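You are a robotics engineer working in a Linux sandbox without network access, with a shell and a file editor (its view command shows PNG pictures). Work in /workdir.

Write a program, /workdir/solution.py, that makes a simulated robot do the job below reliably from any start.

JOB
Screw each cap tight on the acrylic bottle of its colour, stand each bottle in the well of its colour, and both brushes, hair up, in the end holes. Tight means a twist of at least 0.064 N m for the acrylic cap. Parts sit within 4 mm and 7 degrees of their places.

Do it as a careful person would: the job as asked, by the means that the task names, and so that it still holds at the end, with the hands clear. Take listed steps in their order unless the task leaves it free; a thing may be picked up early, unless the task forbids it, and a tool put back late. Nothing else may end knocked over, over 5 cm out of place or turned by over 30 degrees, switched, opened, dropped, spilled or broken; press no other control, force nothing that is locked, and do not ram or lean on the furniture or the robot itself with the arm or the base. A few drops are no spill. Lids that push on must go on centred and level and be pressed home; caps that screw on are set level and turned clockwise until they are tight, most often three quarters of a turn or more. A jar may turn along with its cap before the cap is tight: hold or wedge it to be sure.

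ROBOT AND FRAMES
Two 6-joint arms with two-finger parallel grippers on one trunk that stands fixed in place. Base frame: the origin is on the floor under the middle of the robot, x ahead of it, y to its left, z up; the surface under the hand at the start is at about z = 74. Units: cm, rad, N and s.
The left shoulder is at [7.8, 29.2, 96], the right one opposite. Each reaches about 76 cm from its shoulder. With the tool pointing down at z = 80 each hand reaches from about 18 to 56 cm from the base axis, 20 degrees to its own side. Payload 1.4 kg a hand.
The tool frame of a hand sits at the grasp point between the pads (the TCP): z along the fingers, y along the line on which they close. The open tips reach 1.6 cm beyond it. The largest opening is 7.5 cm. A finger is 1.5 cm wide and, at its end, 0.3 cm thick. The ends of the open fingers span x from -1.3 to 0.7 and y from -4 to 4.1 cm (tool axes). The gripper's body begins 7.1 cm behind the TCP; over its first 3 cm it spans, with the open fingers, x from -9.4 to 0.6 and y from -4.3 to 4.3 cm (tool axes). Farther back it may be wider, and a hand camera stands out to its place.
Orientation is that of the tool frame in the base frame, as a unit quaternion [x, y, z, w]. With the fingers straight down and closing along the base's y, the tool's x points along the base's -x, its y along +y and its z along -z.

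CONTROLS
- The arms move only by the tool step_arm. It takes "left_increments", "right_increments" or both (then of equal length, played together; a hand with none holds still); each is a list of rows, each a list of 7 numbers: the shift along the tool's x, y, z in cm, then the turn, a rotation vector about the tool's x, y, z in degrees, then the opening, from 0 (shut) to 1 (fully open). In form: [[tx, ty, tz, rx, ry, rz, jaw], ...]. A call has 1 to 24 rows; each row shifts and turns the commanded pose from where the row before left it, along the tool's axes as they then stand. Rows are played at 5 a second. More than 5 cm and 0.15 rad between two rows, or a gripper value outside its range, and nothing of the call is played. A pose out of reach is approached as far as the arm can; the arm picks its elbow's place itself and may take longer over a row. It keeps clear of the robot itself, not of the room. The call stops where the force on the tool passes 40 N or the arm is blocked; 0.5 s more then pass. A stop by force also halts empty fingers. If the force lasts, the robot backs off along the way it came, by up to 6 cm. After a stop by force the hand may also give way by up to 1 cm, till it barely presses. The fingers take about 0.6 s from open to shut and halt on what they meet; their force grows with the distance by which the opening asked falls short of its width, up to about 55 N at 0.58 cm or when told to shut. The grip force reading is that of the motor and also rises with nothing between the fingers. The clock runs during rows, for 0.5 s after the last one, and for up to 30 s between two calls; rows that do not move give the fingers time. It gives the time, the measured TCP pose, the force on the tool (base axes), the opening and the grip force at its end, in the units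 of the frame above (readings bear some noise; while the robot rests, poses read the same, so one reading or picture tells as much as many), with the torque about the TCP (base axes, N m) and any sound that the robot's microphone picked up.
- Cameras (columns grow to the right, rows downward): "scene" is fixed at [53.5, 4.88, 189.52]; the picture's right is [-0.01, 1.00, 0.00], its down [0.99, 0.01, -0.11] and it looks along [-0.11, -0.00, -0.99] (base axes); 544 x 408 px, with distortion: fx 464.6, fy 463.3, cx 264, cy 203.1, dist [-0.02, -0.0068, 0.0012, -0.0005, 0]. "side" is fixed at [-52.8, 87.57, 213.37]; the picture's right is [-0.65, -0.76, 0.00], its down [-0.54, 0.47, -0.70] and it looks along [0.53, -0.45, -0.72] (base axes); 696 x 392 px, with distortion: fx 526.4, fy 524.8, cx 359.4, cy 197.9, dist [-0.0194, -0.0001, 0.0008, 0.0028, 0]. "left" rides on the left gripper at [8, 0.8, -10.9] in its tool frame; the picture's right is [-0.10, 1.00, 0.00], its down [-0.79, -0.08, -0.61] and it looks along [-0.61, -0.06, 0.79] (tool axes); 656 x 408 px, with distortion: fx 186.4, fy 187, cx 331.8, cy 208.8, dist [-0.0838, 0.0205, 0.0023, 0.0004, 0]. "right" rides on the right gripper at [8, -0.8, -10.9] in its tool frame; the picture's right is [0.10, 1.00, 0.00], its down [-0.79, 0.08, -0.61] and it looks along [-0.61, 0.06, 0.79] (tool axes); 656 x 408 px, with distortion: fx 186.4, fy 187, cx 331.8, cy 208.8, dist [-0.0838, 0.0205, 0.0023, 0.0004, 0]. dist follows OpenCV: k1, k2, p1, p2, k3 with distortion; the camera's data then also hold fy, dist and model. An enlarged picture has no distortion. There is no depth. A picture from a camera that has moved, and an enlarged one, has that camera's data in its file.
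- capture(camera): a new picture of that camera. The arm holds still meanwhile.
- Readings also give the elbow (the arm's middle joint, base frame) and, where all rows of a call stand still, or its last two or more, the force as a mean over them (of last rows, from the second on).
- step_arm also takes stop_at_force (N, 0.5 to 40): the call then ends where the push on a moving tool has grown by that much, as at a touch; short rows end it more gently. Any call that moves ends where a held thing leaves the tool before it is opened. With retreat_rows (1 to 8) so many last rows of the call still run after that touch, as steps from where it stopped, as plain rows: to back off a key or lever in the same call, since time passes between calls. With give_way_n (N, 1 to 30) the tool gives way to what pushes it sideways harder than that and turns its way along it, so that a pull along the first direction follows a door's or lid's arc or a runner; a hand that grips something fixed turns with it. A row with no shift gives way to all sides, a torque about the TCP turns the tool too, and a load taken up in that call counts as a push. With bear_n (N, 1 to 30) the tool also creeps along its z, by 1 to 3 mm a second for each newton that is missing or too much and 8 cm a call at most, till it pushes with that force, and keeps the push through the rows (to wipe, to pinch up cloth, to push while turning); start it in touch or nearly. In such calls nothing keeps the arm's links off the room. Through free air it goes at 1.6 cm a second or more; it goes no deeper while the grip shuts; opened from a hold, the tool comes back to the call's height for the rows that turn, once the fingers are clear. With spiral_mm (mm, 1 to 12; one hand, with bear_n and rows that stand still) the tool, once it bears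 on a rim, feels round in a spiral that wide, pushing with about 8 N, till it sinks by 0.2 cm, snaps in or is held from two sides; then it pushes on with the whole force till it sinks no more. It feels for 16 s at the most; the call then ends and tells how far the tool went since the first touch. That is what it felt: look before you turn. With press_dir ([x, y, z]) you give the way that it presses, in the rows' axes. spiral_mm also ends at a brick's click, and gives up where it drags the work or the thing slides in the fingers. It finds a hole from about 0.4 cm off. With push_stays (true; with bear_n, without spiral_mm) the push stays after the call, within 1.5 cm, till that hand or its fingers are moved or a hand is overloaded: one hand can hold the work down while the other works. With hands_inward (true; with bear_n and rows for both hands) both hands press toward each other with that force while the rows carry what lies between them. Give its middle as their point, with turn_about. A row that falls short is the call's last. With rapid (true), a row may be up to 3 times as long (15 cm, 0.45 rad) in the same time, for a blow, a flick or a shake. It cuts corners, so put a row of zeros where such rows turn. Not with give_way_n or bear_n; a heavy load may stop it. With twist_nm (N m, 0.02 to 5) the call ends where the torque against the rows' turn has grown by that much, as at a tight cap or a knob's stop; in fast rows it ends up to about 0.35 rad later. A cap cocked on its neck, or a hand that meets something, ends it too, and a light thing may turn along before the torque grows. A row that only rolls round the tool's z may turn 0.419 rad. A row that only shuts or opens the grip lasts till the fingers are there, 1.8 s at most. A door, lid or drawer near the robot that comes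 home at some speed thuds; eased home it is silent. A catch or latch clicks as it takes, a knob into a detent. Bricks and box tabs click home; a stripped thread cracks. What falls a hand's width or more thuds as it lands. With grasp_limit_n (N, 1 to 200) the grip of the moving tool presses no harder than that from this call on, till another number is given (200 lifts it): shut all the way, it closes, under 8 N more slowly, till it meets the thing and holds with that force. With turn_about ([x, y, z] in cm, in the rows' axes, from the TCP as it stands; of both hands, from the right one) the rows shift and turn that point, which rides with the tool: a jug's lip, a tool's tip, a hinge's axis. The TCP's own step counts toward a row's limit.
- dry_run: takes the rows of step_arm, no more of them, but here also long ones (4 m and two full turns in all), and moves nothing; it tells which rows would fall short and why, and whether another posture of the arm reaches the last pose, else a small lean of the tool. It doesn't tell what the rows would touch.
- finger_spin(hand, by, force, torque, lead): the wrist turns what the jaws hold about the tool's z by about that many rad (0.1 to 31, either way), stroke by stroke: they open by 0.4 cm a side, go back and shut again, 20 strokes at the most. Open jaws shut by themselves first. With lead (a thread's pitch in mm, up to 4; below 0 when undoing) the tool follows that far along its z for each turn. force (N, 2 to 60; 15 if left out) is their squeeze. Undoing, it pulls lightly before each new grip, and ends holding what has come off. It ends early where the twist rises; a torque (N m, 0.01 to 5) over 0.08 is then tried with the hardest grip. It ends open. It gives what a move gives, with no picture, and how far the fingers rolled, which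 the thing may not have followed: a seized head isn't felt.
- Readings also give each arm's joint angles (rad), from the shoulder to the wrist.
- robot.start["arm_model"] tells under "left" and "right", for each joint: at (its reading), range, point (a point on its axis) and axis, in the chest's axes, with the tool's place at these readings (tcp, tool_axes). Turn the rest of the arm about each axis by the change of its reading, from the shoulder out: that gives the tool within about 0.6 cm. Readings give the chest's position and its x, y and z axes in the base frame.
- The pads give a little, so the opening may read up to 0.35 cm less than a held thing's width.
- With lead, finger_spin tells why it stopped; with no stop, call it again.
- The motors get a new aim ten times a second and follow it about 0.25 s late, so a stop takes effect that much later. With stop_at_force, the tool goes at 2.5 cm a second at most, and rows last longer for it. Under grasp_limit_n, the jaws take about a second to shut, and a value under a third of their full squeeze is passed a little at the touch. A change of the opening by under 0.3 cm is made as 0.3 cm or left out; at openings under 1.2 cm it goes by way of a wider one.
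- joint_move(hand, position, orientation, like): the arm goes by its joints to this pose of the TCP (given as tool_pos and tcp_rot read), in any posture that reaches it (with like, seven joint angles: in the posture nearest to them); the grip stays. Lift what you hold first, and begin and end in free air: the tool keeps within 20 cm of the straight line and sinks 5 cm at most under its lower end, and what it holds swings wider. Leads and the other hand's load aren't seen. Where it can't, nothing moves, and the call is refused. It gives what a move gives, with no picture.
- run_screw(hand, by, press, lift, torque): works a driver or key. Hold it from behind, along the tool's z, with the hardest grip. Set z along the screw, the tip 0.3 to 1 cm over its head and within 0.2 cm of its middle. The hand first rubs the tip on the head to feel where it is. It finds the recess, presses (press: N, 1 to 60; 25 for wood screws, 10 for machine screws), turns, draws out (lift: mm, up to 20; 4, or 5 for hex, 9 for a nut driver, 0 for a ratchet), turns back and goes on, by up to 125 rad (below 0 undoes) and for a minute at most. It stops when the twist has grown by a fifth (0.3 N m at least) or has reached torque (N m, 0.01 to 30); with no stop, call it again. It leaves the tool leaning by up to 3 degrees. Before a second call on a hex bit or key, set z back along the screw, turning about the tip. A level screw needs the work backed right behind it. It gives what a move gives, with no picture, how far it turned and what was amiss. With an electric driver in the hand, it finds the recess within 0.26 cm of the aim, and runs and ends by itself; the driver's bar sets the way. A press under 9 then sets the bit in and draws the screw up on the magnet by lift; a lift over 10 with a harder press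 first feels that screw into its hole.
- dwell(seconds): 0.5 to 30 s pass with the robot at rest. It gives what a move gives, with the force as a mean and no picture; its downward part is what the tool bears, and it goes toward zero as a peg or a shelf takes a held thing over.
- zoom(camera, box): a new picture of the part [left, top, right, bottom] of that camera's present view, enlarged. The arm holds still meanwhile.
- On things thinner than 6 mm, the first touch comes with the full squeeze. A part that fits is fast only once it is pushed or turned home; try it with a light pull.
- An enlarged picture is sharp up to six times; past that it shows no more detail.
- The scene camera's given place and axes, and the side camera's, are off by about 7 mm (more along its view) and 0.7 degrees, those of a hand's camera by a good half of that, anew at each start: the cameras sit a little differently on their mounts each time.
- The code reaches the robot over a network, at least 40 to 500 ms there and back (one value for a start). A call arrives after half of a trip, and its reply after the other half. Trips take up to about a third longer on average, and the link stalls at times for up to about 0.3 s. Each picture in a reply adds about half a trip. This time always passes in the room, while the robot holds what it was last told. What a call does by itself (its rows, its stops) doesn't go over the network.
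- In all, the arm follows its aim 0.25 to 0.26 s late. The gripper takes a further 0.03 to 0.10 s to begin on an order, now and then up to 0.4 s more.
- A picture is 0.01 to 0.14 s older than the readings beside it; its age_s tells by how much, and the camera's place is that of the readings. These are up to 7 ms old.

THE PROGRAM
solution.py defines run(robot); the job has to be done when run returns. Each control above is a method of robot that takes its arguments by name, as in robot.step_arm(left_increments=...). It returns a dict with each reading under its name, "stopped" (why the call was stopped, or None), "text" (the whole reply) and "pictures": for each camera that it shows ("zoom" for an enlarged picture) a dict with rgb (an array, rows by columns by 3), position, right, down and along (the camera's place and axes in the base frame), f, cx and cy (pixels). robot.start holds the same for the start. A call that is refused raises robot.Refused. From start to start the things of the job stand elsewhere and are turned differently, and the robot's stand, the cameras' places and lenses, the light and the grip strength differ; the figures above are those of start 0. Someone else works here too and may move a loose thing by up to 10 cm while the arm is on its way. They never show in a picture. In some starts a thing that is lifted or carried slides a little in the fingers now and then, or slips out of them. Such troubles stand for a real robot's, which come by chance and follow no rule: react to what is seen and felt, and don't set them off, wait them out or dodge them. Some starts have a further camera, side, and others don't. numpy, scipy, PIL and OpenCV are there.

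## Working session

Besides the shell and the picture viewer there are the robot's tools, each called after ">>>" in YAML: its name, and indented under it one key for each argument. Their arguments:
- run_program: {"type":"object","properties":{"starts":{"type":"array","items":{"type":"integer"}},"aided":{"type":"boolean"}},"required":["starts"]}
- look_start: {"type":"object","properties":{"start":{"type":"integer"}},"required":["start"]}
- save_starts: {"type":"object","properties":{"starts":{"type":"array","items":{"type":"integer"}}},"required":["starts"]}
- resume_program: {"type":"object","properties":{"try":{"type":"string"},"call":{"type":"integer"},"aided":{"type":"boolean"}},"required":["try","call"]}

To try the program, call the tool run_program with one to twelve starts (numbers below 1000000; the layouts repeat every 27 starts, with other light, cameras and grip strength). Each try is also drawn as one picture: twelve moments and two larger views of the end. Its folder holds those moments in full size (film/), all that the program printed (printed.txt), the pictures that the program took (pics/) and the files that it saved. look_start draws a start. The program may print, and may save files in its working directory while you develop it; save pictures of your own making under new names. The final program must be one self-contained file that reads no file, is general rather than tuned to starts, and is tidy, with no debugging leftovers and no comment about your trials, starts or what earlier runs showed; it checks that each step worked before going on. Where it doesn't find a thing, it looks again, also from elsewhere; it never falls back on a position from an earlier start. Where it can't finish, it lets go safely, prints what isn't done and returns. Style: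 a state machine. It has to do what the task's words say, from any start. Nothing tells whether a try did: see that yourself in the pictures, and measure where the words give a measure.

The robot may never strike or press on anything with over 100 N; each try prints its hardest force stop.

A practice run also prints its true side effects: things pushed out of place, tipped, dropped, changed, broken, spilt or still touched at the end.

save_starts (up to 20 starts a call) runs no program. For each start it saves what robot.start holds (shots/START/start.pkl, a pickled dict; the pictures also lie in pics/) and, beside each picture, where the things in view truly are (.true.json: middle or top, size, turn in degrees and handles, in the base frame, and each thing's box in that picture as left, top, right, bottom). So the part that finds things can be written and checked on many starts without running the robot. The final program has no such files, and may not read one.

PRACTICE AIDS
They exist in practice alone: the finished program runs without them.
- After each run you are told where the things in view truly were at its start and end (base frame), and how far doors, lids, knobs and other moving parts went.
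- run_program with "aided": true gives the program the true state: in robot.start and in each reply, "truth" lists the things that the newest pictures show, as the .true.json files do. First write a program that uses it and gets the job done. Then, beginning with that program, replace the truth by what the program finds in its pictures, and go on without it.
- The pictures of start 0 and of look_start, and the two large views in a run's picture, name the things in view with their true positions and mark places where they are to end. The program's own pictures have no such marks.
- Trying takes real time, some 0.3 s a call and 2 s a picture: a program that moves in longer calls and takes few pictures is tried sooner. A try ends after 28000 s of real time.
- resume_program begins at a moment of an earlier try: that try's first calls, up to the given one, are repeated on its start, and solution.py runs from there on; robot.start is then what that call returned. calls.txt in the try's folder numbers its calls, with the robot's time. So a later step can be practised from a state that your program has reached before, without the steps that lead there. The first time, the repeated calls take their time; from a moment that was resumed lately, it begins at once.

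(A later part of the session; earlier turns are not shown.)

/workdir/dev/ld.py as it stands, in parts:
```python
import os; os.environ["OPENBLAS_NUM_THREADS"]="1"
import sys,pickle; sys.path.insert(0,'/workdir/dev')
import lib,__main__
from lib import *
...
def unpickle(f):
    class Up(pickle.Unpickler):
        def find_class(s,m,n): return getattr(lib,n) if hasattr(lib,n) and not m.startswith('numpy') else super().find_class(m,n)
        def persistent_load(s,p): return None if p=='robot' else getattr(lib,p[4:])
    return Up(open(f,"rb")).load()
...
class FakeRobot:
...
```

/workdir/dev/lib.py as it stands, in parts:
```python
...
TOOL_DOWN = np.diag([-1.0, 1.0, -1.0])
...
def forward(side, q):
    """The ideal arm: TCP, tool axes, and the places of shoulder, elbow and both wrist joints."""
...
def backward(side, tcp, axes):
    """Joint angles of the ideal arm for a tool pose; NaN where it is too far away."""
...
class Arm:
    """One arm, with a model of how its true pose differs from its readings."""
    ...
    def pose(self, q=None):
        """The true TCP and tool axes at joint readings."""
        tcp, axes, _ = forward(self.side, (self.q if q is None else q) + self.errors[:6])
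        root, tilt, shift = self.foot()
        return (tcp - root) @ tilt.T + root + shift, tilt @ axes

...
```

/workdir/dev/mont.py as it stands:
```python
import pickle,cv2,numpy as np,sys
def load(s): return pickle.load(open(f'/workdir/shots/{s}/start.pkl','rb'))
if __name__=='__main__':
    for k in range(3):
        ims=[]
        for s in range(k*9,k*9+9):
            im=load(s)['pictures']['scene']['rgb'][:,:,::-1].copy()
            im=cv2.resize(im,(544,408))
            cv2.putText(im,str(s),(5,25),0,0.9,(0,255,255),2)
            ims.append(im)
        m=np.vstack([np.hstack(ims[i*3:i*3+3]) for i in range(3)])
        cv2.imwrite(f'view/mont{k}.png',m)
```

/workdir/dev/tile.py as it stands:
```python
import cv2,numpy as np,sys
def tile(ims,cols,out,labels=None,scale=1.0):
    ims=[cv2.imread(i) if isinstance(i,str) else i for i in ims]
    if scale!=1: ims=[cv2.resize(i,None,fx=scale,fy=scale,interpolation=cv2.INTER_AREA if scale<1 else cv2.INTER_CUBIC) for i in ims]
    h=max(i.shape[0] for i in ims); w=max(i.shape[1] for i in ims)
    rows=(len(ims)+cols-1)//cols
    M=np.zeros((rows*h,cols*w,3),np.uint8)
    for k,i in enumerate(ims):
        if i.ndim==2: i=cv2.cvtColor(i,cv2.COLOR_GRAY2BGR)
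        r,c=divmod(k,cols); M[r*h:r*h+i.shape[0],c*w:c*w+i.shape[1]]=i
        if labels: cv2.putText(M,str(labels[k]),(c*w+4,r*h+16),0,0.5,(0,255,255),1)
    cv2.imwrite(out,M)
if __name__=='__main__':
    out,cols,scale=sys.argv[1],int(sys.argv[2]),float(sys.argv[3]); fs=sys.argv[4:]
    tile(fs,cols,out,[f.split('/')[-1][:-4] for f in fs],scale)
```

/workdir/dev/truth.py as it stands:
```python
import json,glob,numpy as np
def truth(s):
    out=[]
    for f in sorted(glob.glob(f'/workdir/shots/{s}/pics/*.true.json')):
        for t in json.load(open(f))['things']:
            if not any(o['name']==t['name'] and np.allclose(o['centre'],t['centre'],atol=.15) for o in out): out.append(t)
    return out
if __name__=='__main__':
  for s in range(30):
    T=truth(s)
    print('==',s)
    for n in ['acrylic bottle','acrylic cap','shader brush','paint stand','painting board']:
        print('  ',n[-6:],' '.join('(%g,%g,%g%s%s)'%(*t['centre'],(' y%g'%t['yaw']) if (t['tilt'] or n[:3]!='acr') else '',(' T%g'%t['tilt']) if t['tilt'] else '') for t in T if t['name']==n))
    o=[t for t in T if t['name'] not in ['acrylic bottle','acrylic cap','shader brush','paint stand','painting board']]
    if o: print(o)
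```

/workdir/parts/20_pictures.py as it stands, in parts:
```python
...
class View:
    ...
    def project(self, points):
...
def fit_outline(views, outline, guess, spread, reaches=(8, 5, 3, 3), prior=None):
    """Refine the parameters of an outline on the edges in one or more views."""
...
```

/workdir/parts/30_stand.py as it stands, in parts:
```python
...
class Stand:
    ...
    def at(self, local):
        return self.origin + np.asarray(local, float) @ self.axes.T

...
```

View /workdir/view/a.png

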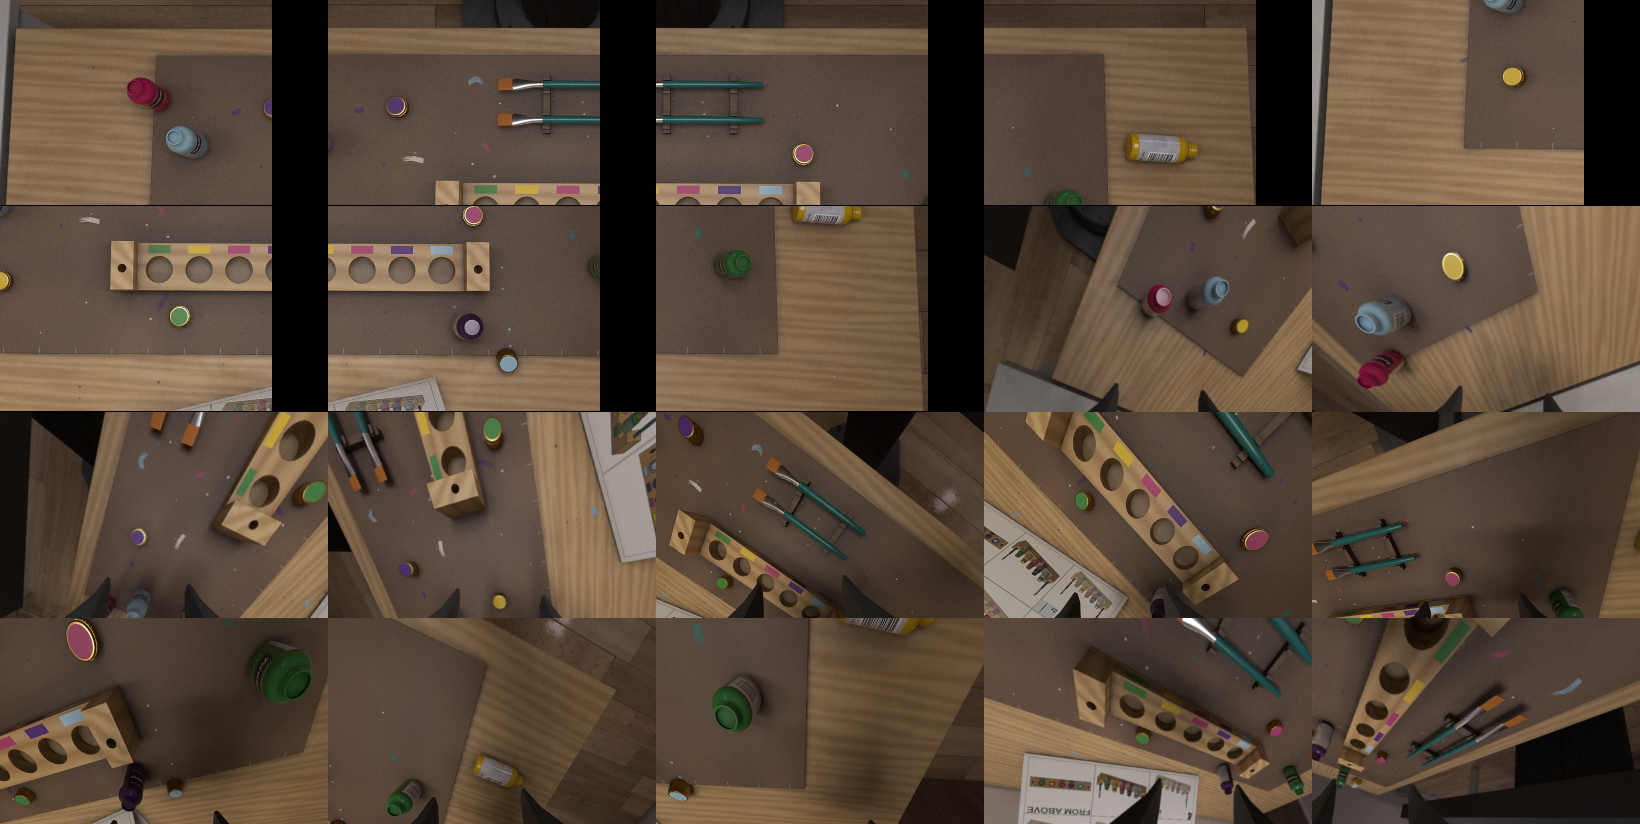

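>>> run_program:
  starts: [2,4,6,8,11,16,21,24,26,28]
  aided: true

```text
start 2: the program ran to its end; ended at 156 s after 80 calls; force stops 0; side effects: none; picture: runs/018_start2/film.png
truly, at the start (base frame, cm): acrylic bottle middle [57.5, -4.3, 79.0], turned 109.0 degrees; acrylic bottle middle [40.7, 41.3, 79.0], turned -31.0 degrees; acrylic bottle middle [30.7, -35.0, 79.0], turned -47.0 degrees; acrylic bottle middle [33.7, 27.5, 79.0], turned 140.0 degrees; acrylic bottle middle [50.5, 33.1, 79.0], turned 89.0 degrees; shader brush middle [31.0, 3.3, 76.3], turned -1.0 degrees; shader brush middle [35.8, 3.3, 76.3], turned -1.0 degrees; acrylic cap middle [32.1, -11.0, 75.6], turned -27.0 degrees; acrylic cap middle [39.5, -31.0, 75.6], turned 132.0 degrees; acrylic cap middle [56.4, 19.0, 75.6], turned -172.0 degrees; acrylic cap middle [32.8, -17.4, 75.6], turned 142.0 degrees; acrylic cap middle [41.4, -19.4, 75.6], turned 103.0 degrees; paint stand middle [47.6, 3.0, 77.9], turned -90.0 degrees; painting board middle [43.0, 3.0, 75.1], turned -90.0 degrees
truly, at the end (base frame, cm): acrylic bottle middle [57.5, -4.3, 79.0], turned 109.0 degrees; acrylic bottle middle [40.7, 41.3, 79.0], turned -31.0 degrees; acrylic bottle middle [30.7, -35.0, 79.0], turned -47.0 degrees; acrylic bottle middle [33.7, 27.5, 79.0], turned 140.0 degrees; acrylic bottle middle [50.5, 33.1, 79.0], turned 89.0 degrees; shader brush middle [31.0, 3.3, 76.3], turned -1.0 degrees; shader brush middle [35.8, 3.3, 76.3], turned -1.0 degrees; acrylic cap middle [32.1, -11.0, 75.6], turned -27.0 degrees; acrylic cap middle [39.5, -31.0, 75.6], turned 132.0 degrees; acrylic cap middle [56.4, 19.0, 75.6], turned -172.0 degrees; acrylic cap middle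 [32.8, -17.4, 75.6], turned 142.0 degrees; acrylic cap middle [41.4, -19.4, 75.6], turned 103.0 degrees
calls 80 t 155.9 real 228.9724690914154

start 4: the program ran to its end; ended at 187 s after 87 calls; force stops 0; side effects: none; picture: runs/018_start4/film.png
truly, at the start (base frame, cm): acrylic bottle middle [26.4, -21.4, 79.0], turned 47.0 degrees; acrylic bottle middle [51.9, 17.5, 79.0], turned -150.0 degrees; acrylic bottle middle [27.0, -11.7, 79.0], turned -90.0 degrees; acrylic bottle middle [31.0, 33.4, 79.0], turned -74.0 degrees; acrylic bottle middle [51.4, 36.2, 79.0], turned -113.0 degrees; shader brush middle [26.0, 8.3, 76.3], turned -1.0 degrees; shader brush middle [30.8, 8.3, 76.3], turned -1.0 degrees; acrylic cap middle [55.0, 26.3, 75.5], turned -22.0 degrees; acrylic cap middle [20.5, -18.6, 75.4], turned -142.0 degrees; acrylic cap middle [30.6, 43.2, 75.6], turned 78.0 degrees; acrylic cap middle [35.5, -13.6, 75.6], turned 16.0 degrees; acrylic cap middle [21.0, 8.9, 75.5], turned -61.0 degrees; painting board middle [38.0, 8.0, 75.1], turned -90.0 degrees; paint stand middle [42.6, 8.0, 77.9], turned -90.0 degrees; paint stand leaflet middle [69.7, -1.3, 87.3], turned -99.0 degrees
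truly, at the end (base frame, cm): acrylic bottle middle [26.4, -21.4, 79.0], turned 47.0 degrees; acrylic bottle middle [51.9, 17.5, 79.0], turned -150.0 degrees; acrylic bottle middle [27.0, -11.7, 79.0], turned -90.0 degrees; acrylic bottle middle [31.0, 33.4, 79.0], turned -74.0 degrees; acrylic bottle middle [51.4, 36.2, 79.0], turned -113.0 degrees; shader brush middle [26.0, 8.3, 76.3], turned -1.0 degrees; shader brush middle [30.8, 8.3, 76.3], turned -1.0 degrees; acrylic cap middle [55.0, 26.3, 75.5], turned -22.0 degrees; acrylic cap middle [20.5, -18.6, 75.4], turned -142.0 degrees; acrylic cap middle [30.6, 43.2, 75.6], turned 78.0 degrees; acrylic cap middle [35.5, -13.6, 75.6], turned 16.0 degrees; acrylic cap middle [21.0, 8.9, 75.5], turned -61.0 degrees
calls 87 t 186.5 real 272.84354972839355

start 6: the program ran to its end; ended at 203 s after 82 calls; force stops 0; side effects: none; picture: runs/018_start6/film.png
truly, at the start (base frame, cm): acrylic bottle middle [27.0, -5.4, 79.0], turned -63.0 degrees; acrylic bottle middle [31.7, 55.2, 75.7], turned 175.0 degrees; acrylic bottle middle [31.5, -12.6, 79.0], turned -87.0 degrees; acrylic bottle middle [32.6, 34.3, 79.0], turned 108.0 degrees; acrylic bottle middle [48.9, 15.6, 79.0], turned 77.0 degrees; shader brush middle [21.0, 8.3, 76.3], turned -1.0 degrees; shader brush middle [25.8, 8.3, 76.3], turned -1.0 degrees; acrylic cap middle [20.6, 40.0, 75.6], turned -118.0 degrees; acrylic cap middle [17.3, -7.5, 75.6], turned -109.0 degrees; acrylic cap middle [39.4, 39.6, 75.6], turned -145.0 degrees; acrylic cap middle [31.0, -17.3, 75.6], turned 104.0 degrees; acrylic cap middle [24.3, -21.1, 75.6], turned -56.0 degrees; paint stand middle [37.6, 8.0, 77.9], turned -90.0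 degrees; painting board middle [33.0, 8.0, 75.1], turned -90.0 degrees; paint stand leaflet middle [67.9, 11.7, 87.3], turned -82.0 degrees
truly, at the end (base frame, cm): acrylic bottle middle [27.0, -5.4, 79.0], turned -63.0 degrees; acrylic bottle middle [31.7, 55.2, 75.7], turned 175.0 degrees; acrylic bottle middle [31.5, -12.6, 79.0], turned -87.0 degrees; acrylic bottle middle [32.6, 34.3, 79.0], turned 108.0 degrees; acrylic bottle middle [48.9, 15.6, 79.0], turned 77.0 degrees; shader brush middle [21.0, 8.3, 76.3], turned -1.0 degrees; shader brush middle [25.8, 8.3, 76.3], turned -1.0 degrees; acrylic cap middle [20.6, 40.0, 75.6], turned -118.0 degrees; acrylic cap middle [17.3, -7.5, 75.6], turned -109.0 degrees; acrylic cap middle [39.4, 39.6, 75.6], turned -145.0 degrees; acrylic cap middle [31.0, -17.3, 75.6], turned 104.0 degrees; acrylic cap middle [24.3, -21.1, 75.6], turned -56.0 degrees
calls 82 t 202.6 real 273.23074102401733

start 8: the program ran to its end; ended at 159 s after 80 calls; force stops 0; side effects: none; picture: runs/018_start8/film.png
truly, at the start (base frame, cm): acrylic bottle middle [61.7, 3.9, 79.0], turned -51.0 degrees; acrylic bottle middle [61.5, 30.5, 79.0], turned -73.0 degrees; acrylic bottle middle [45.3, -16.2, 79.0], turned 71.0 degrees; acrylic bottle middle [53.8, 47.6, 79.0], turned 169.0 degrees; acrylic bottle middle [37.5, 33.8, 79.0], turned 2.0 degrees; shader brush middle [36.0, 8.3, 76.3], turned -1.0 degrees; shader brush middle [40.8, 8.3, 76.3], turned -1.0 degrees; acrylic cap middle [30.6, -1.9, 75.4], turned 4.0 degrees; acrylic cap middle [47.9, -32.6, 75.5], turned 33.0 degrees; acrylic cap middle [31.0, 12.3, 75.5], turned -162.0 degrees; acrylic cap middle [34.8, -15.1, 75.6],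 turned -101.0 degrees; acrylic cap middle [51.3, -24.9, 75.6], turned -66.0 degrees; painting board middle [48.0, 8.0, 75.1], turned -90.0 degrees; paint stand middle [52.6, 8.0, 77.9], turned -90.0 degrees
truly, at the end (base frame, cm): acrylic bottle middle [61.7, 3.9, 79.0], turned -51.0 degrees; acrylic bottle middle [61.5, 30.5, 79.0], turned -73.0 degrees; acrylic bottle middle [45.3, -16.2, 79.0], turned 71.0 degrees; acrylic bottle middle [53.8, 47.6, 79.0], turned 169.0 degrees; acrylic bottle middle [37.5, 33.8, 79.0], turned 2.0 degrees; shader brush middle [36.0, 8.3, 76.3], turned -1.0 degrees; shader brush middle [40.8, 8.3, 76.3], turned -1.0 degrees; acrylic cap middle [30.6, -1.9, 75.4], turned 4.0 degrees; acrylic cap middle [47.9, -32.6, 75.5], turned 33.0 degrees; acrylic cap middle [31.0, 12.3, 75.5], turned -162.0 degrees; acrylic cap middle [34.8, -15.1, 75.6], turned -101.0 degrees; acrylic cap middle [51.3, -24.9, 75.6], turned -66.0 degrees
calls 80 t 158.9 real 220.5094919204712

start 11: the program ran to its end; ended at 188 s after 81 calls; force stops 0; side effects: none; picture: runs/018_start11/film.png
truly, at the start (base frame, cm): acrylic bottle middle [52.8, -31.8, 79.0], turned -76.0 degrees; acrylic bottle middle [41.0, 24.7, 79.0], turned 90.0 degrees; acrylic bottle middle [43.3, -38.6, 79.0], turned 179.0 degrees; acrylic bottle middle [55.9, 36.5, 79.0], turned 43.0 degrees; acrylic bottle middle [64.7, -8.4, 79.0], turned 49.0 degrees; shader brush middle [41.0, -1.7, 76.3], turned -1.0 degrees; shader brush middle [45.8, -1.7, 76.3], turned -1.0 degrees; acrylic cap middle [50.4, -4.1, 75.6], turned -145.0 degrees; acrylic cap middle [50.9, -38.8, 75.6], turned 0.0 degrees; acrylic cap middle [37.2, 36.1, 75.6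], turned 61.0 degrees; acrylic cap middle [43.5, -16.5, 75.6], turned -17.0 degrees; acrylic cap middle [65.5, -31.6, 75.6], turned -14.0 degrees; painting board middle [53.0, -2.0, 75.1], turned -90.0 degrees; paint stand middle [57.6, -2.0, 77.9], turned -90.0 degrees
truly, at the end (base frame, cm): acrylic bottle middle [52.8, -31.8, 79.0], turned -76.0 degrees; acrylic bottle middle [41.0, 24.7, 79.0], turned 90.0 degrees; acrylic bottle middle [43.3, -38.6, 79.0], turned 179.0 degrees; acrylic bottle middle [55.9, 36.5, 79.0], turned 43.0 degrees; acrylic bottle middle [64.7, -8.4, 79.0], turned 49.0 degrees; shader brush middle [41.0, -1.7, 76.3], turned -1.0 degrees; shader brush middle [45.8, -1.7, 76.3], turned -1.0 degrees; acrylic cap middle [50.4, -4.1, 75.6], turned -145.0 degrees; acrylic cap middle [50.9, -38.8, 75.6], turned 0.0 degrees; acrylic cap middle [37.2, 36.1, 75.6], turned 61.0 degrees; acrylic cap middle [43.5, -16.5, 75.6], turned -17.0 degrees; acrylic cap middle [65.5, -31.6, 75.6], turned -14.0 degrees
calls 81 t 187.3 real 268.5088686943054

start 16: the program ran to its end; ended at 180 s after 83 calls; force stops 0; side effects: none; picture: runs/018_start16/film.png
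truly, at the start (base frame, cm): acrylic bottle middle [51.1, -53.3, 75.8], turned 1.0 degrees; acrylic bottle middle [62.5, 3.1, 79.0], turned 1.0 degrees; acrylic bottle middle [59.0, -34.2, 79.0], turned -130.0 degrees; acrylic bottle middle [40.9, 17.6, 79.0], turned 171.0 degrees; acrylic bottle middle [62.9, -10.5, 79.0], turned -45.0 degrees; shader brush middle [36.0, -6.7, 76.3], turned -1.0 degrees; shader brush middle [40.8, -6.7, 76.3], turned -1.0 degrees; acrylic cap middle [54.5, 28.9, 75.6], turned -126.0 degrees; acrylic cap middle [37.7, -34.2, 75.6], turned 180.0 degrees; acrylic cap middle [30.7, 13.4, 75.4], turned 144.0 degrees; acrylic cap middle [30.8, -26.1, 75.4], turned -104.0 degrees; acrylic cap middle [45.0, -26.2, 75.6], turned -74.0 degrees; painting board middle [48.0, -7.0, 75.1], turned -90.0 degrees; paint stand middle [52.6, -7.0, 77.9], turned -90.0 degrees
truly, at the end (base frame, cm): acrylic bottle middle [51.1, -53.3, 75.8], turned 1.0 degrees; acrylic bottle middle [62.5, 3.1, 79.0], turned 1.0 degrees; acrylic bottle middle [59.0, -34.2, 79.0], turned -130.0 degrees; acrylic bottle middle [40.9, 17.6, 79.0], turned 171.0 degrees; acrylic bottle middle [62.9, -10.5, 79.0], turned -45.0 degrees; shader brush middle [36.0, -6.7, 76.3], turned -1.0 degrees; shader brush middle [40.8, -6.7, 76.3], turned -1.0 degrees; acrylic cap middle [54.5, 28.9, 75.6], turned -126.0 degrees; acrylic cap middle [37.7, -34.2, 75.6], turned 180.0 degrees; acrylic cap middle [30.7, 13.4, 75.4], turned 144.0 degrees; acrylic cap middle [30.8, -26.1, 75.4], turned -104.0 degrees; acrylic cap middle [45.0, -26.2, 75.6], turned -74.0 degrees
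calls 83 t 180.2 real 268.1858100891113

start 21: the program ran to its end; ended at 169 s after 81 calls; force stops 0; side effects: none; picture: runs/018_start21/film.png
truly, at the start (base frame, cm): acrylic bottle middle [26.1, -40.9, 79.0], turned -25.0 degrees; acrylic bottle middle [50.1, 0.2, 79.0], turned 5.0 degrees; acrylic bottle middle [35.4, -24.5, 79.0], turned -174.0 degrees; acrylic bottle middle [50.0, 30.0, 79.0], turned 16.0 degrees; acrylic bottle middle [32.5, 45.4, 75.8], turned 177.0 degrees; shader brush middle [26.0, -1.7, 76.3], turned -1.0 degrees; shader brush middle [30.8, -1.7, 76.3], turned -1.0 degrees; acrylic cap middle [53.2, 11.2, 75.6], turned -68.0 degrees; acrylic cap middle [34.9, -41.0, 75.6], turned -2.0 degrees; acrylic cap middle [51.1, 17.3, 75.6], turned 156.0 degrees; acrylic cap middle [21.8, -11.8, 75.6], turned 26.0 degrees; acrylic cap middle [20.2, -35.7, 75.3], turned -169.0 degrees; paint stand middle [42.6, -2.0, 77.9], turned -90.0 degrees; painting board middle [38.0, -2.0, 75.1], turned -90.0 degrees; paint stand leaflet middle [70.3, -12.1, 87.3], turned -78.0 degrees
truly, at the end (base frame, cm): acrylic bottle middle [26.1, -40.9, 79.0], turned -25.0 degrees; acrylic bottle middle [50.1, 0.2, 79.0], turned 5.0 degrees; acrylic bottle middle [35.4, -24.5, 79.0], turned -174.0 degrees; acrylic bottle middle [50.0, 30.0, 79.0], turned 16.0 degrees; acrylic bottle middle [32.5, 45.4, 75.8], turned 177.0 degrees; shader brush middle [26.0, -1.7, 76.3], turned -1.0 degrees; shader brush middle [30.8, -1.7, 76.3], turned -1.0 degrees; acrylic cap middle [53.2, 11.2, 75.6], turned -68.0 degrees; acrylic cap middle [34.9, -41.0, 75.6], turned -2.0 degrees; acrylic cap middle [51.1, 17.3, 75.6], turned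 156.0 degrees; acrylic cap middle [21.8, -11.8, 75.6], turned 26.0 degrees; acrylic cap middle [20.2, -35.7, 75.3], turned -169.0 degrees
calls 81 t 169.1 real 243.81993699073792

start 24: the program ran to its end; ended at 174 s after 82 calls; force stops 0; side effects: none; picture: runs/018_start24/film.png
truly, at the start (base frame, cm): acrylic bottle middle [26.3, -37.0, 79.0], turned 69.0 degrees; acrylic bottle middle [26.9, 34.8, 79.0], turned -166.0 degrees; acrylic bottle middle [39.4, -41.0, 79.0], turned -66.0 degrees; acrylic bottle middle [25.9, 29.3, 79.0], turned 166.0 degrees; acrylic bottle middle [50.0, 14.0, 79.0], turned 19.0 degrees; shader brush middle [26.0, -1.7, 76.3], turned -1.0 degrees; shader brush middle [30.8, -1.7, 76.3], turned -1.0 degrees; acrylic cap middle [46.2, 35.9, 75.6], turned 44.0 degrees; acrylic cap middle [54.2, -6.7, 75.6], turned 142.0 degrees; acrylic cap middle [20.3, 30.1, 75.4], turned 115.0 degrees; acrylic cap middle [29.7, -42.9, 75.4], turned 128.0 degrees; acrylic cap middle [25.5, -14.7, 75.6], turned -124.0 degrees; paint stand middle [42.6, -2.0, 77.9], turned -90.0 degrees; painting board middle [38.0, -2.0, 75.1], turned -90.0 degrees
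truly, at the end (base frame, cm): acrylic bottle middle [26.3, -37.0, 79.0], turned 69.0 degrees; acrylic bottle middle [26.9, 34.8, 79.0], turned -166.0 degrees; acrylic bottle middle [39.4, -41.0, 79.0], turned -66.0 degrees; acrylic bottle middle [25.9, 29.3, 79.0], turned 166.0 degrees; acrylic bottle middle [50.0, 14.0, 79.0], turned 19.0 degrees; shader brush middle [26.0, -1.7, 76.3], turned -1.0 degrees; shader brush middle [30.8, -1.7, 76.3], turned -1.0 degrees; acrylic cap middle [46.2, 35.9, 75.6], turned 44.0 degrees; acrylic cap middle [54.2, -6.7, 75.6], turned 142.0 degrees; acrylic cap middle [20.3, 30.1, 75.4], turned 115.0 degrees; acrylic cap middle [29.7, -42.9, 75.4], turned 128.0 degrees; acrylic cap middle [25.5, -14.7, 75.6], turned -124.0 degrees
calls 82 t 173.1 real 244.8611400127411

start 26: the program ran to its end; ended at 203 s after 90 calls; force stops 0; side effects: none; picture: runs/018_start26/film.png
truly, at the start (base frame, cm): acrylic bottle middle [43.6, -27.5, 79.0], turned -93.0 degrees; acrylic bottle middle [50.3, 5.3, 79.0], turned 89.0 degrees; acrylic bottle middle [21.8, -33.0, 79.0], turned -98.0 degrees; acrylic bottle middle [52.2, 21.5, 79.0], turned 31.0 degrees; acrylic bottle middle [60.7, -11.0, 79.0], turned -40.0 degrees; shader brush middle [34.8, -1.9, 76.3], turned -46.0 degrees; shader brush middle [38.2, -5.3, 76.3], turned -46.0 degrees; acrylic cap middle [36.8, 6.1, 75.6], turned -114.0 degrees; acrylic cap middle [19.2, -15.3, 75.6], turned 154.0 degrees; acrylic cap middle [63.9, 9.6, 75.6], turned 166.0 degrees; acrylic cap middle [25.2, -24.6, 75.6], turned 113.0 degrees; acrylic cap middle [41.4, -34.1, 75.6], turned 92.0 degrees; paint stand middle [46.4, -13.9, 77.9], turned -135.0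 degrees; painting board middle [43.1, -10.6, 75.1], turned -135.0 degrees; paint stand leaflet middle [67.1, -28.5, 87.3], turned -136.0 degrees
truly, at the end (base frame, cm): acrylic bottle middle [43.6, -27.5, 79.0], turned -93.0 degrees; acrylic bottle middle [50.3, 5.3, 79.0], turned 89.0 degrees; acrylic bottle middle [21.8, -33.0, 79.0], turned -98.0 degrees; acrylic bottle middle [52.2, 21.5, 79.0], turned 31.0 degrees; acrylic bottle middle [60.7, -11.0, 79.0], turned -40.0 degrees; shader brush middle [34.8, -1.9, 76.3], turned -46.0 degrees; shader brush middle [38.2, -5.3, 76.3], turned -46.0 degrees; acrylic cap middle [36.8, 6.1, 75.6], turned -114.0 degrees; acrylic cap middle [19.2, -15.3, 75.6], turned 154.0 degrees; acrylic cap middle [63.9, 9.6, 75.6], turned 166.0 degrees; acrylic cap middle [25.2, -24.6, 75.6], turned 113.0 degrees; acrylic cap middle [41.4, -34.1, 75.6], turned 92.0 degrees
calls 90 t 202.6 real 269.71092796325684

start 28: the program ran to its end; ended at 192 s after 83 calls; force stops 0; side effects: none; picture: runs/018_start28/film.png
truly, at the start (base frame, cm): acrylic bottle middle [28.8, -26.7, 79.0], turned 78.0 degrees; acrylic bottle middle [40.6, 17.3, 79.0], turned -66.0 degrees; acrylic bottle middle [54.8, -22.6, 79.0], turned -35.0 degrees; acrylic bottle middle [35.3, 37.7, 79.0], turned 142.0 degrees; acrylic bottle middle [30.9, 28.3, 79.0], turned 83.0 degrees; shader brush middle [31.0, 3.3, 76.3], turned -1.0 degrees; shader brush middle [35.8, 3.3, 76.3], turned -1.0 degrees; acrylic cap middle [45.7, 22.7, 75.6], turned 104.0 degrees; acrylic cap middle [60.0, 1.3, 75.5], turned -79.0 degrees; acrylic cap middle [45.2, 29.4, 75.6], turned 102.0 degrees; acrylic cap middle [26.0, -0.1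, 75.5], turned 169.0 degrees; acrylic cap middle [48.7, -27.1, 75.6], turned 96.0 degrees; painting board middle [43.0, 3.0, 75.1], turned -90.0 degrees; paint stand middle [47.6, 3.0, 77.9], turned -90.0 degrees
truly, at the end (base frame, cm): acrylic bottle middle [28.8, -26.7, 79.0], turned 78.0 degrees; acrylic bottle middle [40.6, 17.3, 79.0], turned -66.0 degrees; acrylic bottle middle [54.8, -22.6, 79.0], turned -35.0 degrees; acrylic bottle middle [35.3, 37.7, 79.0], turned 142.0 degrees; acrylic bottle middle [30.9, 28.3, 79.0], turned 83.0 degrees; shader brush middle [31.0, 3.3, 76.3], turned -1.0 degrees; shader brush middle [35.8, 3.3, 76.3], turned -1.0 degrees; acrylic cap middle [45.7, 22.7, 75.6], turned 104.0 degrees; acrylic cap middle [60.0, 1.3, 75.5], turned -79.0 degrees; acrylic cap middle [45.2, 29.4, 75.6], turned 102.0 degrees; acrylic cap middle [26.0, -0.1, 75.5], turned 169.0 degrees; acrylic cap middle [48.7, -27.1, 75.6], turned 96.0 degrees
calls 83 t 191.0 real 276.5888555049896
```

```bash
cd /workdir; for d in runs/0{18..27}_*; do echo $d; grep -E "stand|misfit|sweep|False|stopped" $d/log.txt | cut -c1-170; done
```

```text
runs/018_start11
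stand [58.15 -1.33 74.6 ] -0.27072816901324553 6
right 8 misfit 0.84 [-0.67 -0.38  0.26  0.82 -1.18  2.54] [0.68 0.61 0.08] [-0.58  0.35 -0.23 -0.15  0.05] [-0.16 -0.12  0.38] 33 64.1
left 8 misfit 0.78 [ 0.24  0.5  -1.08  3.06  0.57 -4.77] [1.12 0.52 0.17] [0.33 0.13 0.09 0.09 0.07] [-0.14 -0.12  0.07] 54 126.0
sweep 10 78 180.1
runs/018_start16
stand [52.58 -5.62 74.6 ] 0.5485375427496476 6
right 8 misfit 0.98 [ 0.04  0.26 -0.2   5.07 -1.81 -0.14] [ 1.94  0.5  -0.22] [-0.23  0.01 -0.13 -0.08 -0.  ] [-0.38  0.02  0.09] 35 65.0
left 8 misfit 0.96 [-0.42  0.16 -0.18  0.95  0.43 -1.07] [-0.08  1.08  0.26] [ 0.63  0.09 -0.14  0.32  0.01] [ 0.71  0.14 -0.79] 57 126.1
sweep 10 81 174.6
runs/018_start2
stand [46.99  3.14 74.6 ] 0.979457164500219 6
right 8 misfit 0.96 [ 0.4   0.05  0.15  3.23 -1.51  1.6 ] [ 1.04 -0.88 -0.23] [-0.51 -0.17 -0.3  -0.15  0.06] [ 0.2  -0.39  0.39] 33 53.5
left 8 misfit 0.98 [-1.34  0.18  0.63  1.75 -0.78  2.11] [-0.41 -0.36  0.08] [ 0.52 -0.47 -0.37  0.14 -0.03] [-0.35 -0.12  0.25] 54 103.5
sweep 10 78 151.1
runs/018_start21
stand [39.94 -4.82 74.6 ] 0.12371888536553148 6
right 8 misfit 1.28 [ 0.16 -0.38  1.58  0.91  0.46 -1.94] [-1.73  2.71  0.2 ] [-0.57 -0.26 -0.37  0.29 -0.07] [ 1.06  0.34 -0.47] 34 64.5
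left 8 misfit 0.89 [-0.68  0.25  0.93  2.34 -2.61  3.98] [-1.36 -2.02  0.07] [ 0.58 -0.66 -0.11  0.29 -0.08] [-0.05  0.28  0.31] 55 118.3
sweep 10 79 164.6
runs/018_start24
stand [43.88 -0.66 74.6 ] 0.13548350249456495 6
right 8 misfit 0.67 [ 0.24 -0.54  0.28  0.59  0.42 -1.91] [ 1.61  1.4  -0.12] [-0.46  0.21 -0.34 -0.14 -0.05] [-0.32  0.21  0.26] 34 61.0
left 8 misfit 0.79 [-0.55 -0.09 -0.01 -1.81 -0.78 -0.99] [0.21 1.07 0.12] [ 0.5  -0.17 -0.33 -0.04  0.04] [-0.31 -0.31  0.33] 56 121.5
sweep 10 80 168.3
runs/018_start26
stand [ 45.68 -12.39  74.6 ] -45.94739346456887 7
right 8 misfit 0.87 [-1.22  0.2   0.13  2.96 -1.51 -1.74] [ 0.17  1.82 -0.16] [-0.15 -0.32 -0.05  0.28 -0.02] [ 0.48 -0.14 -0.63] 35 68.2
left 8 misfit 1.26 [ 1.2   0.3  -1.64  4.79  2.68 -2.87] [ 0.9   1.68 -0.22] [ 0.17  0.45 -0.12  0.43  0.02] [ 0.07  0.2  -0.15] 56 122.0
sweep 10 87 194.7
runs/018_start28
stand [47.02  5.39 74.6 ] 0.030915929486662195 7
right 8 misfit 1.03 [ 0.28 -0.06  0.59  1.12  1.12  1.73] [-0.11  2.26 -0.01] [-0.41 -0.42 -0.25  0.02  0.  ] [0.16 0.28 0.11] 36 78.1
left 8 misfit 0.71 [ 0.25 -0.43  0.56  1.52  1.48 -0.74] [-0.03  1.97 -0.11] [ 0.37 -0.08 -0.08  0.06  0.03] [ 0.05 -0.2  -0.01] 57 134.2
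sweep 10 81 185.6
runs/018_start4
stand [42.01  7.39 74.6 ] -0.23484088852494844 7
right 8 misfit 1.13 [-0.52 -0.02  0.26  1.81 -0.78 -0.72] [-0.14 -0.48 -0.11] [-0.86 -0.26 -0.03  0.38 -0.02] [-0.37  0.14  0.57] 37 67.4
left 8 misfit 0.74 [-0.22  0.26  1.15  2.24 -1.4  -0.69] [ 0.85 -0.13  0.18] [ 0.46 -0.65  0.1   0.45  0.01] [0.18 0.01 0.29] 61 135.2
sweep 10 84 179.1
runs/018_start6
stand [36.47  7.29 74.6 ] 0.27869195545070696 7
right 8 misfit 0.63 [-0.44  0.29  0.11 -0.48 -1.84 -1.03] [-1.37 -0.87 -0.07] [-0.88 -0.68 -0.   -0.22 -0.01] [-0.1  -0.09  0.65] 35 77.2
left 8 misfit 0.70 [-0.49 -0.45  1.12 -1.12 -1.5   3.87] [-1.3  -0.45  0.53] [ 0.58  0.25 -0.   -0.01 -0.02] [-0.21 -0.42  0.21] 56 142.1
sweep 10 79 194.2
runs/018_start8
stand [50.65  6.99 74.6 ] -0.8810003444606987 6
right 8 misfit 0.94 [-0.54 -0.64 -0.13 -1.16  0.34 -1.74] [-3.2  -0.23 -0.58] [-0.65 -0.14  0.17  0.02 -0.06] [-0.34  0.44  0.52] 33 57.6
left 8 misfit 0.87 [ 1.15 -0.08 -0.04 -1.4   1.94  3.54] [-2.42 -0.6   0.07] [ 0.5  -0.09  0.21 -0.09 -0.05] [-0.13 -0.02 -0.17] 53 103.9
sweep 10 77 151.1
runs/019_*
runs/020_*
runs/021_*
runs/022_*
runs/023_*
runs/024_*
runs/025_*
runs/026_*
runs/027_*grep: runs/019_*/log.txt: No such file or directory
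grep: runs/020_*/log.txt: No such file or directory
grep: runs/021_*/log.txt: No such file or directory
grep: runs/022_*/log.txt: No such file or directory
grep: runs/023_*/log.txt: No such file or directory
grep: runs/024_*/log.txt: No such file or directory
grep: runs/025_*/log.txt: No such file or directory
grep: runs/026_*/log.txt: No such file or directory
grep: runs/027_*/log.txt: No such file or directory
```

```bash
cd /workdir; python3 - <<'E'
import sys; sys.path.insert(0,'dev')
from ld import *
for s in range(40):
    st=load(s); o=[]
    for h in ('left','right'):
        a=Arm(FakeRobot(st),h); o.append(np.abs(a.q-np.delete(st[h+'_joint angles'],2)).max())
    if max(o)>.003 or s==21: print(s,o,st['chest position'],st['arm_model']['left']['joints'][0] if 'joints' in st['arm_model']['left'] else '')
for s in (21,16,0):
    D=unpickle(glob.glob(f'runs/01[78]_start{s}/survey.pkl')[0]); S=D['S']; T=truth(s); ts=[t for t in T if t['name']=='paint stand'][0]
    print(s,S.scene.stand.origin-ts['centre'])
    for a in S.arms:
        q=backward(a.side,np.array([40.,0,82]),TOOL_DOWN); print(a.name,a.pose(q)[0]-forward(a.side,q)[0])
E
cat runs/018_start21/log.txt
```

```text
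0 [np.float64(0.002810295313486047), np.float64(0.0032129230358963756)] [0.01, -0.0, 96.0] 
14 [np.float64(0.004235817160673339), np.float64(0.0018595616536392079)] [-0.0, -0.02, 95.99] 
21 [np.float64(0.0009548459946526755), np.float64(0.0023121570616643217)] [0.01, -0.01, 96.0] 
21 [-2.66 -2.82 -3.3 ]
left [-2.48 -1.47 -0.06]
right [-2.51  1.74 -0.18]
16 [-0.02  1.38 -3.3 ]
left [-0.08  1.88 -0.13]
right [-0.03 -0.4   0.03]
0 [-0.69  1.23 -3.3 ]
left [-0.3   1.96 -0.03]
right [-0.8   0.54 -0.08]
parked 4 11.9
  locate True [-1.55 -0.87 -1.6 ] [ 0.33 -0.65 -0.06]
stand [39.94 -4.82 74.6 ] 0.12371888536553148 6
  locate True [-1.61 -0.91 -1.59] [ 0.35 -0.68 -0.07]
  locate True [-3.34  1.64  0.23] [-2.56  1.39  2.23]
  locate True [ 0.89 -0.64 -0.28] [-0.73 -1.37 -0.33]
  locate True [0.17 0.33 0.14] [ 0.22 -0.5  -0.18]
  locate True [-0.01  0.2  -0.31] [-0.53 -0.22 -0.18]
  locate True [-0.06 -0.26 -0.04] [0.13 0.25 0.08]
  locate True [0.22 0.11 0.02] [-0.32  0.01 -0.19]
  locate True [-0.04  0.21 -0.13] [-0.56  0.03 -0.21]
  locate True [ 0.02 -0.29 -0.12] [ 0.09  0.02 -0.31]
right 8 misfit 1.28 [ 0.16 -0.38  1.58  0.91  0.46 -1.94] [-1.73  2.71  0.2 ] [-0.57 -0.26 -0.37  0.29 -0.07] [ 1.06  0.34 -0.47] 34 64.5
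  locate True [-1.37 -1.99  0.28] [-1.25  5.6   3.35]
  locate True [ 0.62 -0.32 -0.16] [ 1.06 -0.22  0.39]
  locate True [-0.26 -0.29 -0.02] [ 0.23  0.3  -0.09]
  locate True [-0.01  0.03 -0.05] [ 0.32  0.32 -0.11]
  locate True [-0.11  0.25  0.06] [ 0.15 -0.04  0.2 ]
  locate True [ 0.04 -0.25 -0.  ] [ 0.01  0.23 -0.14]
  locate True [ 0.09  0.1  -0.02] [-0.03  0.24  0.03]
  locate True [ 0.1  -0.07  0.02] [ 0.07 -0.03 -0.03]
left 8 misfit 0.89 [-0.68  0.25  0.93  2.34 -2.61  3.98] [-1.36 -2.02  0.07] [ 0.58 -0.66 -0.11  0.29 -0.08] [-0.05  0.28  0.31] 55 118.3
sweep 10 79 164.6
```

```bash
cd /workdir; cat > dev/t_lock.py <<'E'
import sys; sys.path.insert(0,'/workdir/dev')
from ld import *
def draw(v,pts,col=(0,255,0),im=None,use=None):
    im=v.rgb[:,:,::-1].copy() if im is None else im
    px=v.project(pts)
    for p in (px if use is None else px[use]): cv2.circle(im,tuple(np.clip(p,-1e4,1e4).round().astype(int)),1,col,-1)
    return im
if __name__=='__main__':
  for f in sorted(glob.glob('runs/01[78]_*/survey.pkl')):
    D=unpickle(f); st=D['S'].scene.stand; row=[]
    for v in [D['over'][0]]+D['cal'][0][:3]+D['cal'][1][:3]:
        if v.hidden is not None: v.hidden=v.hidden.astype(np.float32)
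        row.append('/'.join('%.2f'%fit_outline([v],st.outline,np.r_[0,0,0,st.axes[:,1]*k*5.4],np.repeat([.015,.4],3)).share for k in (0,-1,1)))
    print(f[9:16],' '.join(row))
    if '21' in f: tile([draw(v,st.at(st.POINTS)) for v in D['cal'][0][:2]],2,'view/a.png')
E
python3 dev/t_lock.py
```

```text
start0/ 1.00/0.79/0.81 0.95/0.70/0.74 0.97/0.75/0.86 0.99/0.79/0.79 1.00/0.86/0.78 1.00/0.85/0.77 1.00/0.78/0.93
start11 1.00/0.73/0.73 0.98/0.78/0.80 0.98/0.87/0.85 0.99/0.86/0.78 0.96/0.74/0.75 0.99/0.81/0.87 0.96/0.80/0.76
start16 0.96/0.72/0.67 0.95/0.68/0.74 1.00/0.74/0.74 0.92/0.75/0.80 0.94/0.68/0.72 0.98/0.75/0.78 0.99/0.80/0.78
start2/ 0.96/0.73/0.76 0.98/0.79/0.71 1.00/0.80/0.82 0.98/0.73/0.90 0.97/0.68/0.67 0.96/0.74/0.74 0.96/0.82/0.77
start21 1.00/0.79/0.74 0.74/0.97/0.55 0.67/0.95/0.68 0.73/1.00/0.67 0.99/0.87/0.76 0.92/0.83/0.77 0.97/0.80/0.80
start24 0.97/0.75/0.77 0.96/0.72/0.71 1.00/0.74/0.75 0.93/0.78/0.80 0.99/0.90/0.76 0.97/0.78/0.83 0.94/0.81/0.78
start26 1.00/0.70/0.72 0.94/0.79/0.79 0.99/0.68/0.66 1.00/0.67/0.69 0.97/0.76/0.72 0.94/0.86/0.71 0.94/0.78/0.81
start28 0.95/0.66/0.69 0.98/0.72/0.75 0.99/0.75/0.88 1.00/0.80/0.81 1.00/0.77/0.78 0.99/0.86/0.81 0.99/0.84/0.89
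start4/ 0.96/0.75/0.75 0.95/0.68/0.68 0.97/0.84/0.82 1.00/0.74/0.75 1.00/0.72/0.70 0.99/0.80/0.88 0.97/0.81/0.77
start6/ 0.96/0.79/0.74 0.97/0.70/0.68 0.98/0.71/0.77 0.98/0.74/0.83 1.00/0.74/0.71 0.98/0.77/0.77 0.92/0.78/0.74
start8/ 0.95/0.75/0.73 0.96/0.70/0.79 0.98/0.75/0.90 0.99/0.85/0.81 0.98/0.78/0.75 0.96/0.80/0.87 0.95/0.80/0.78
```

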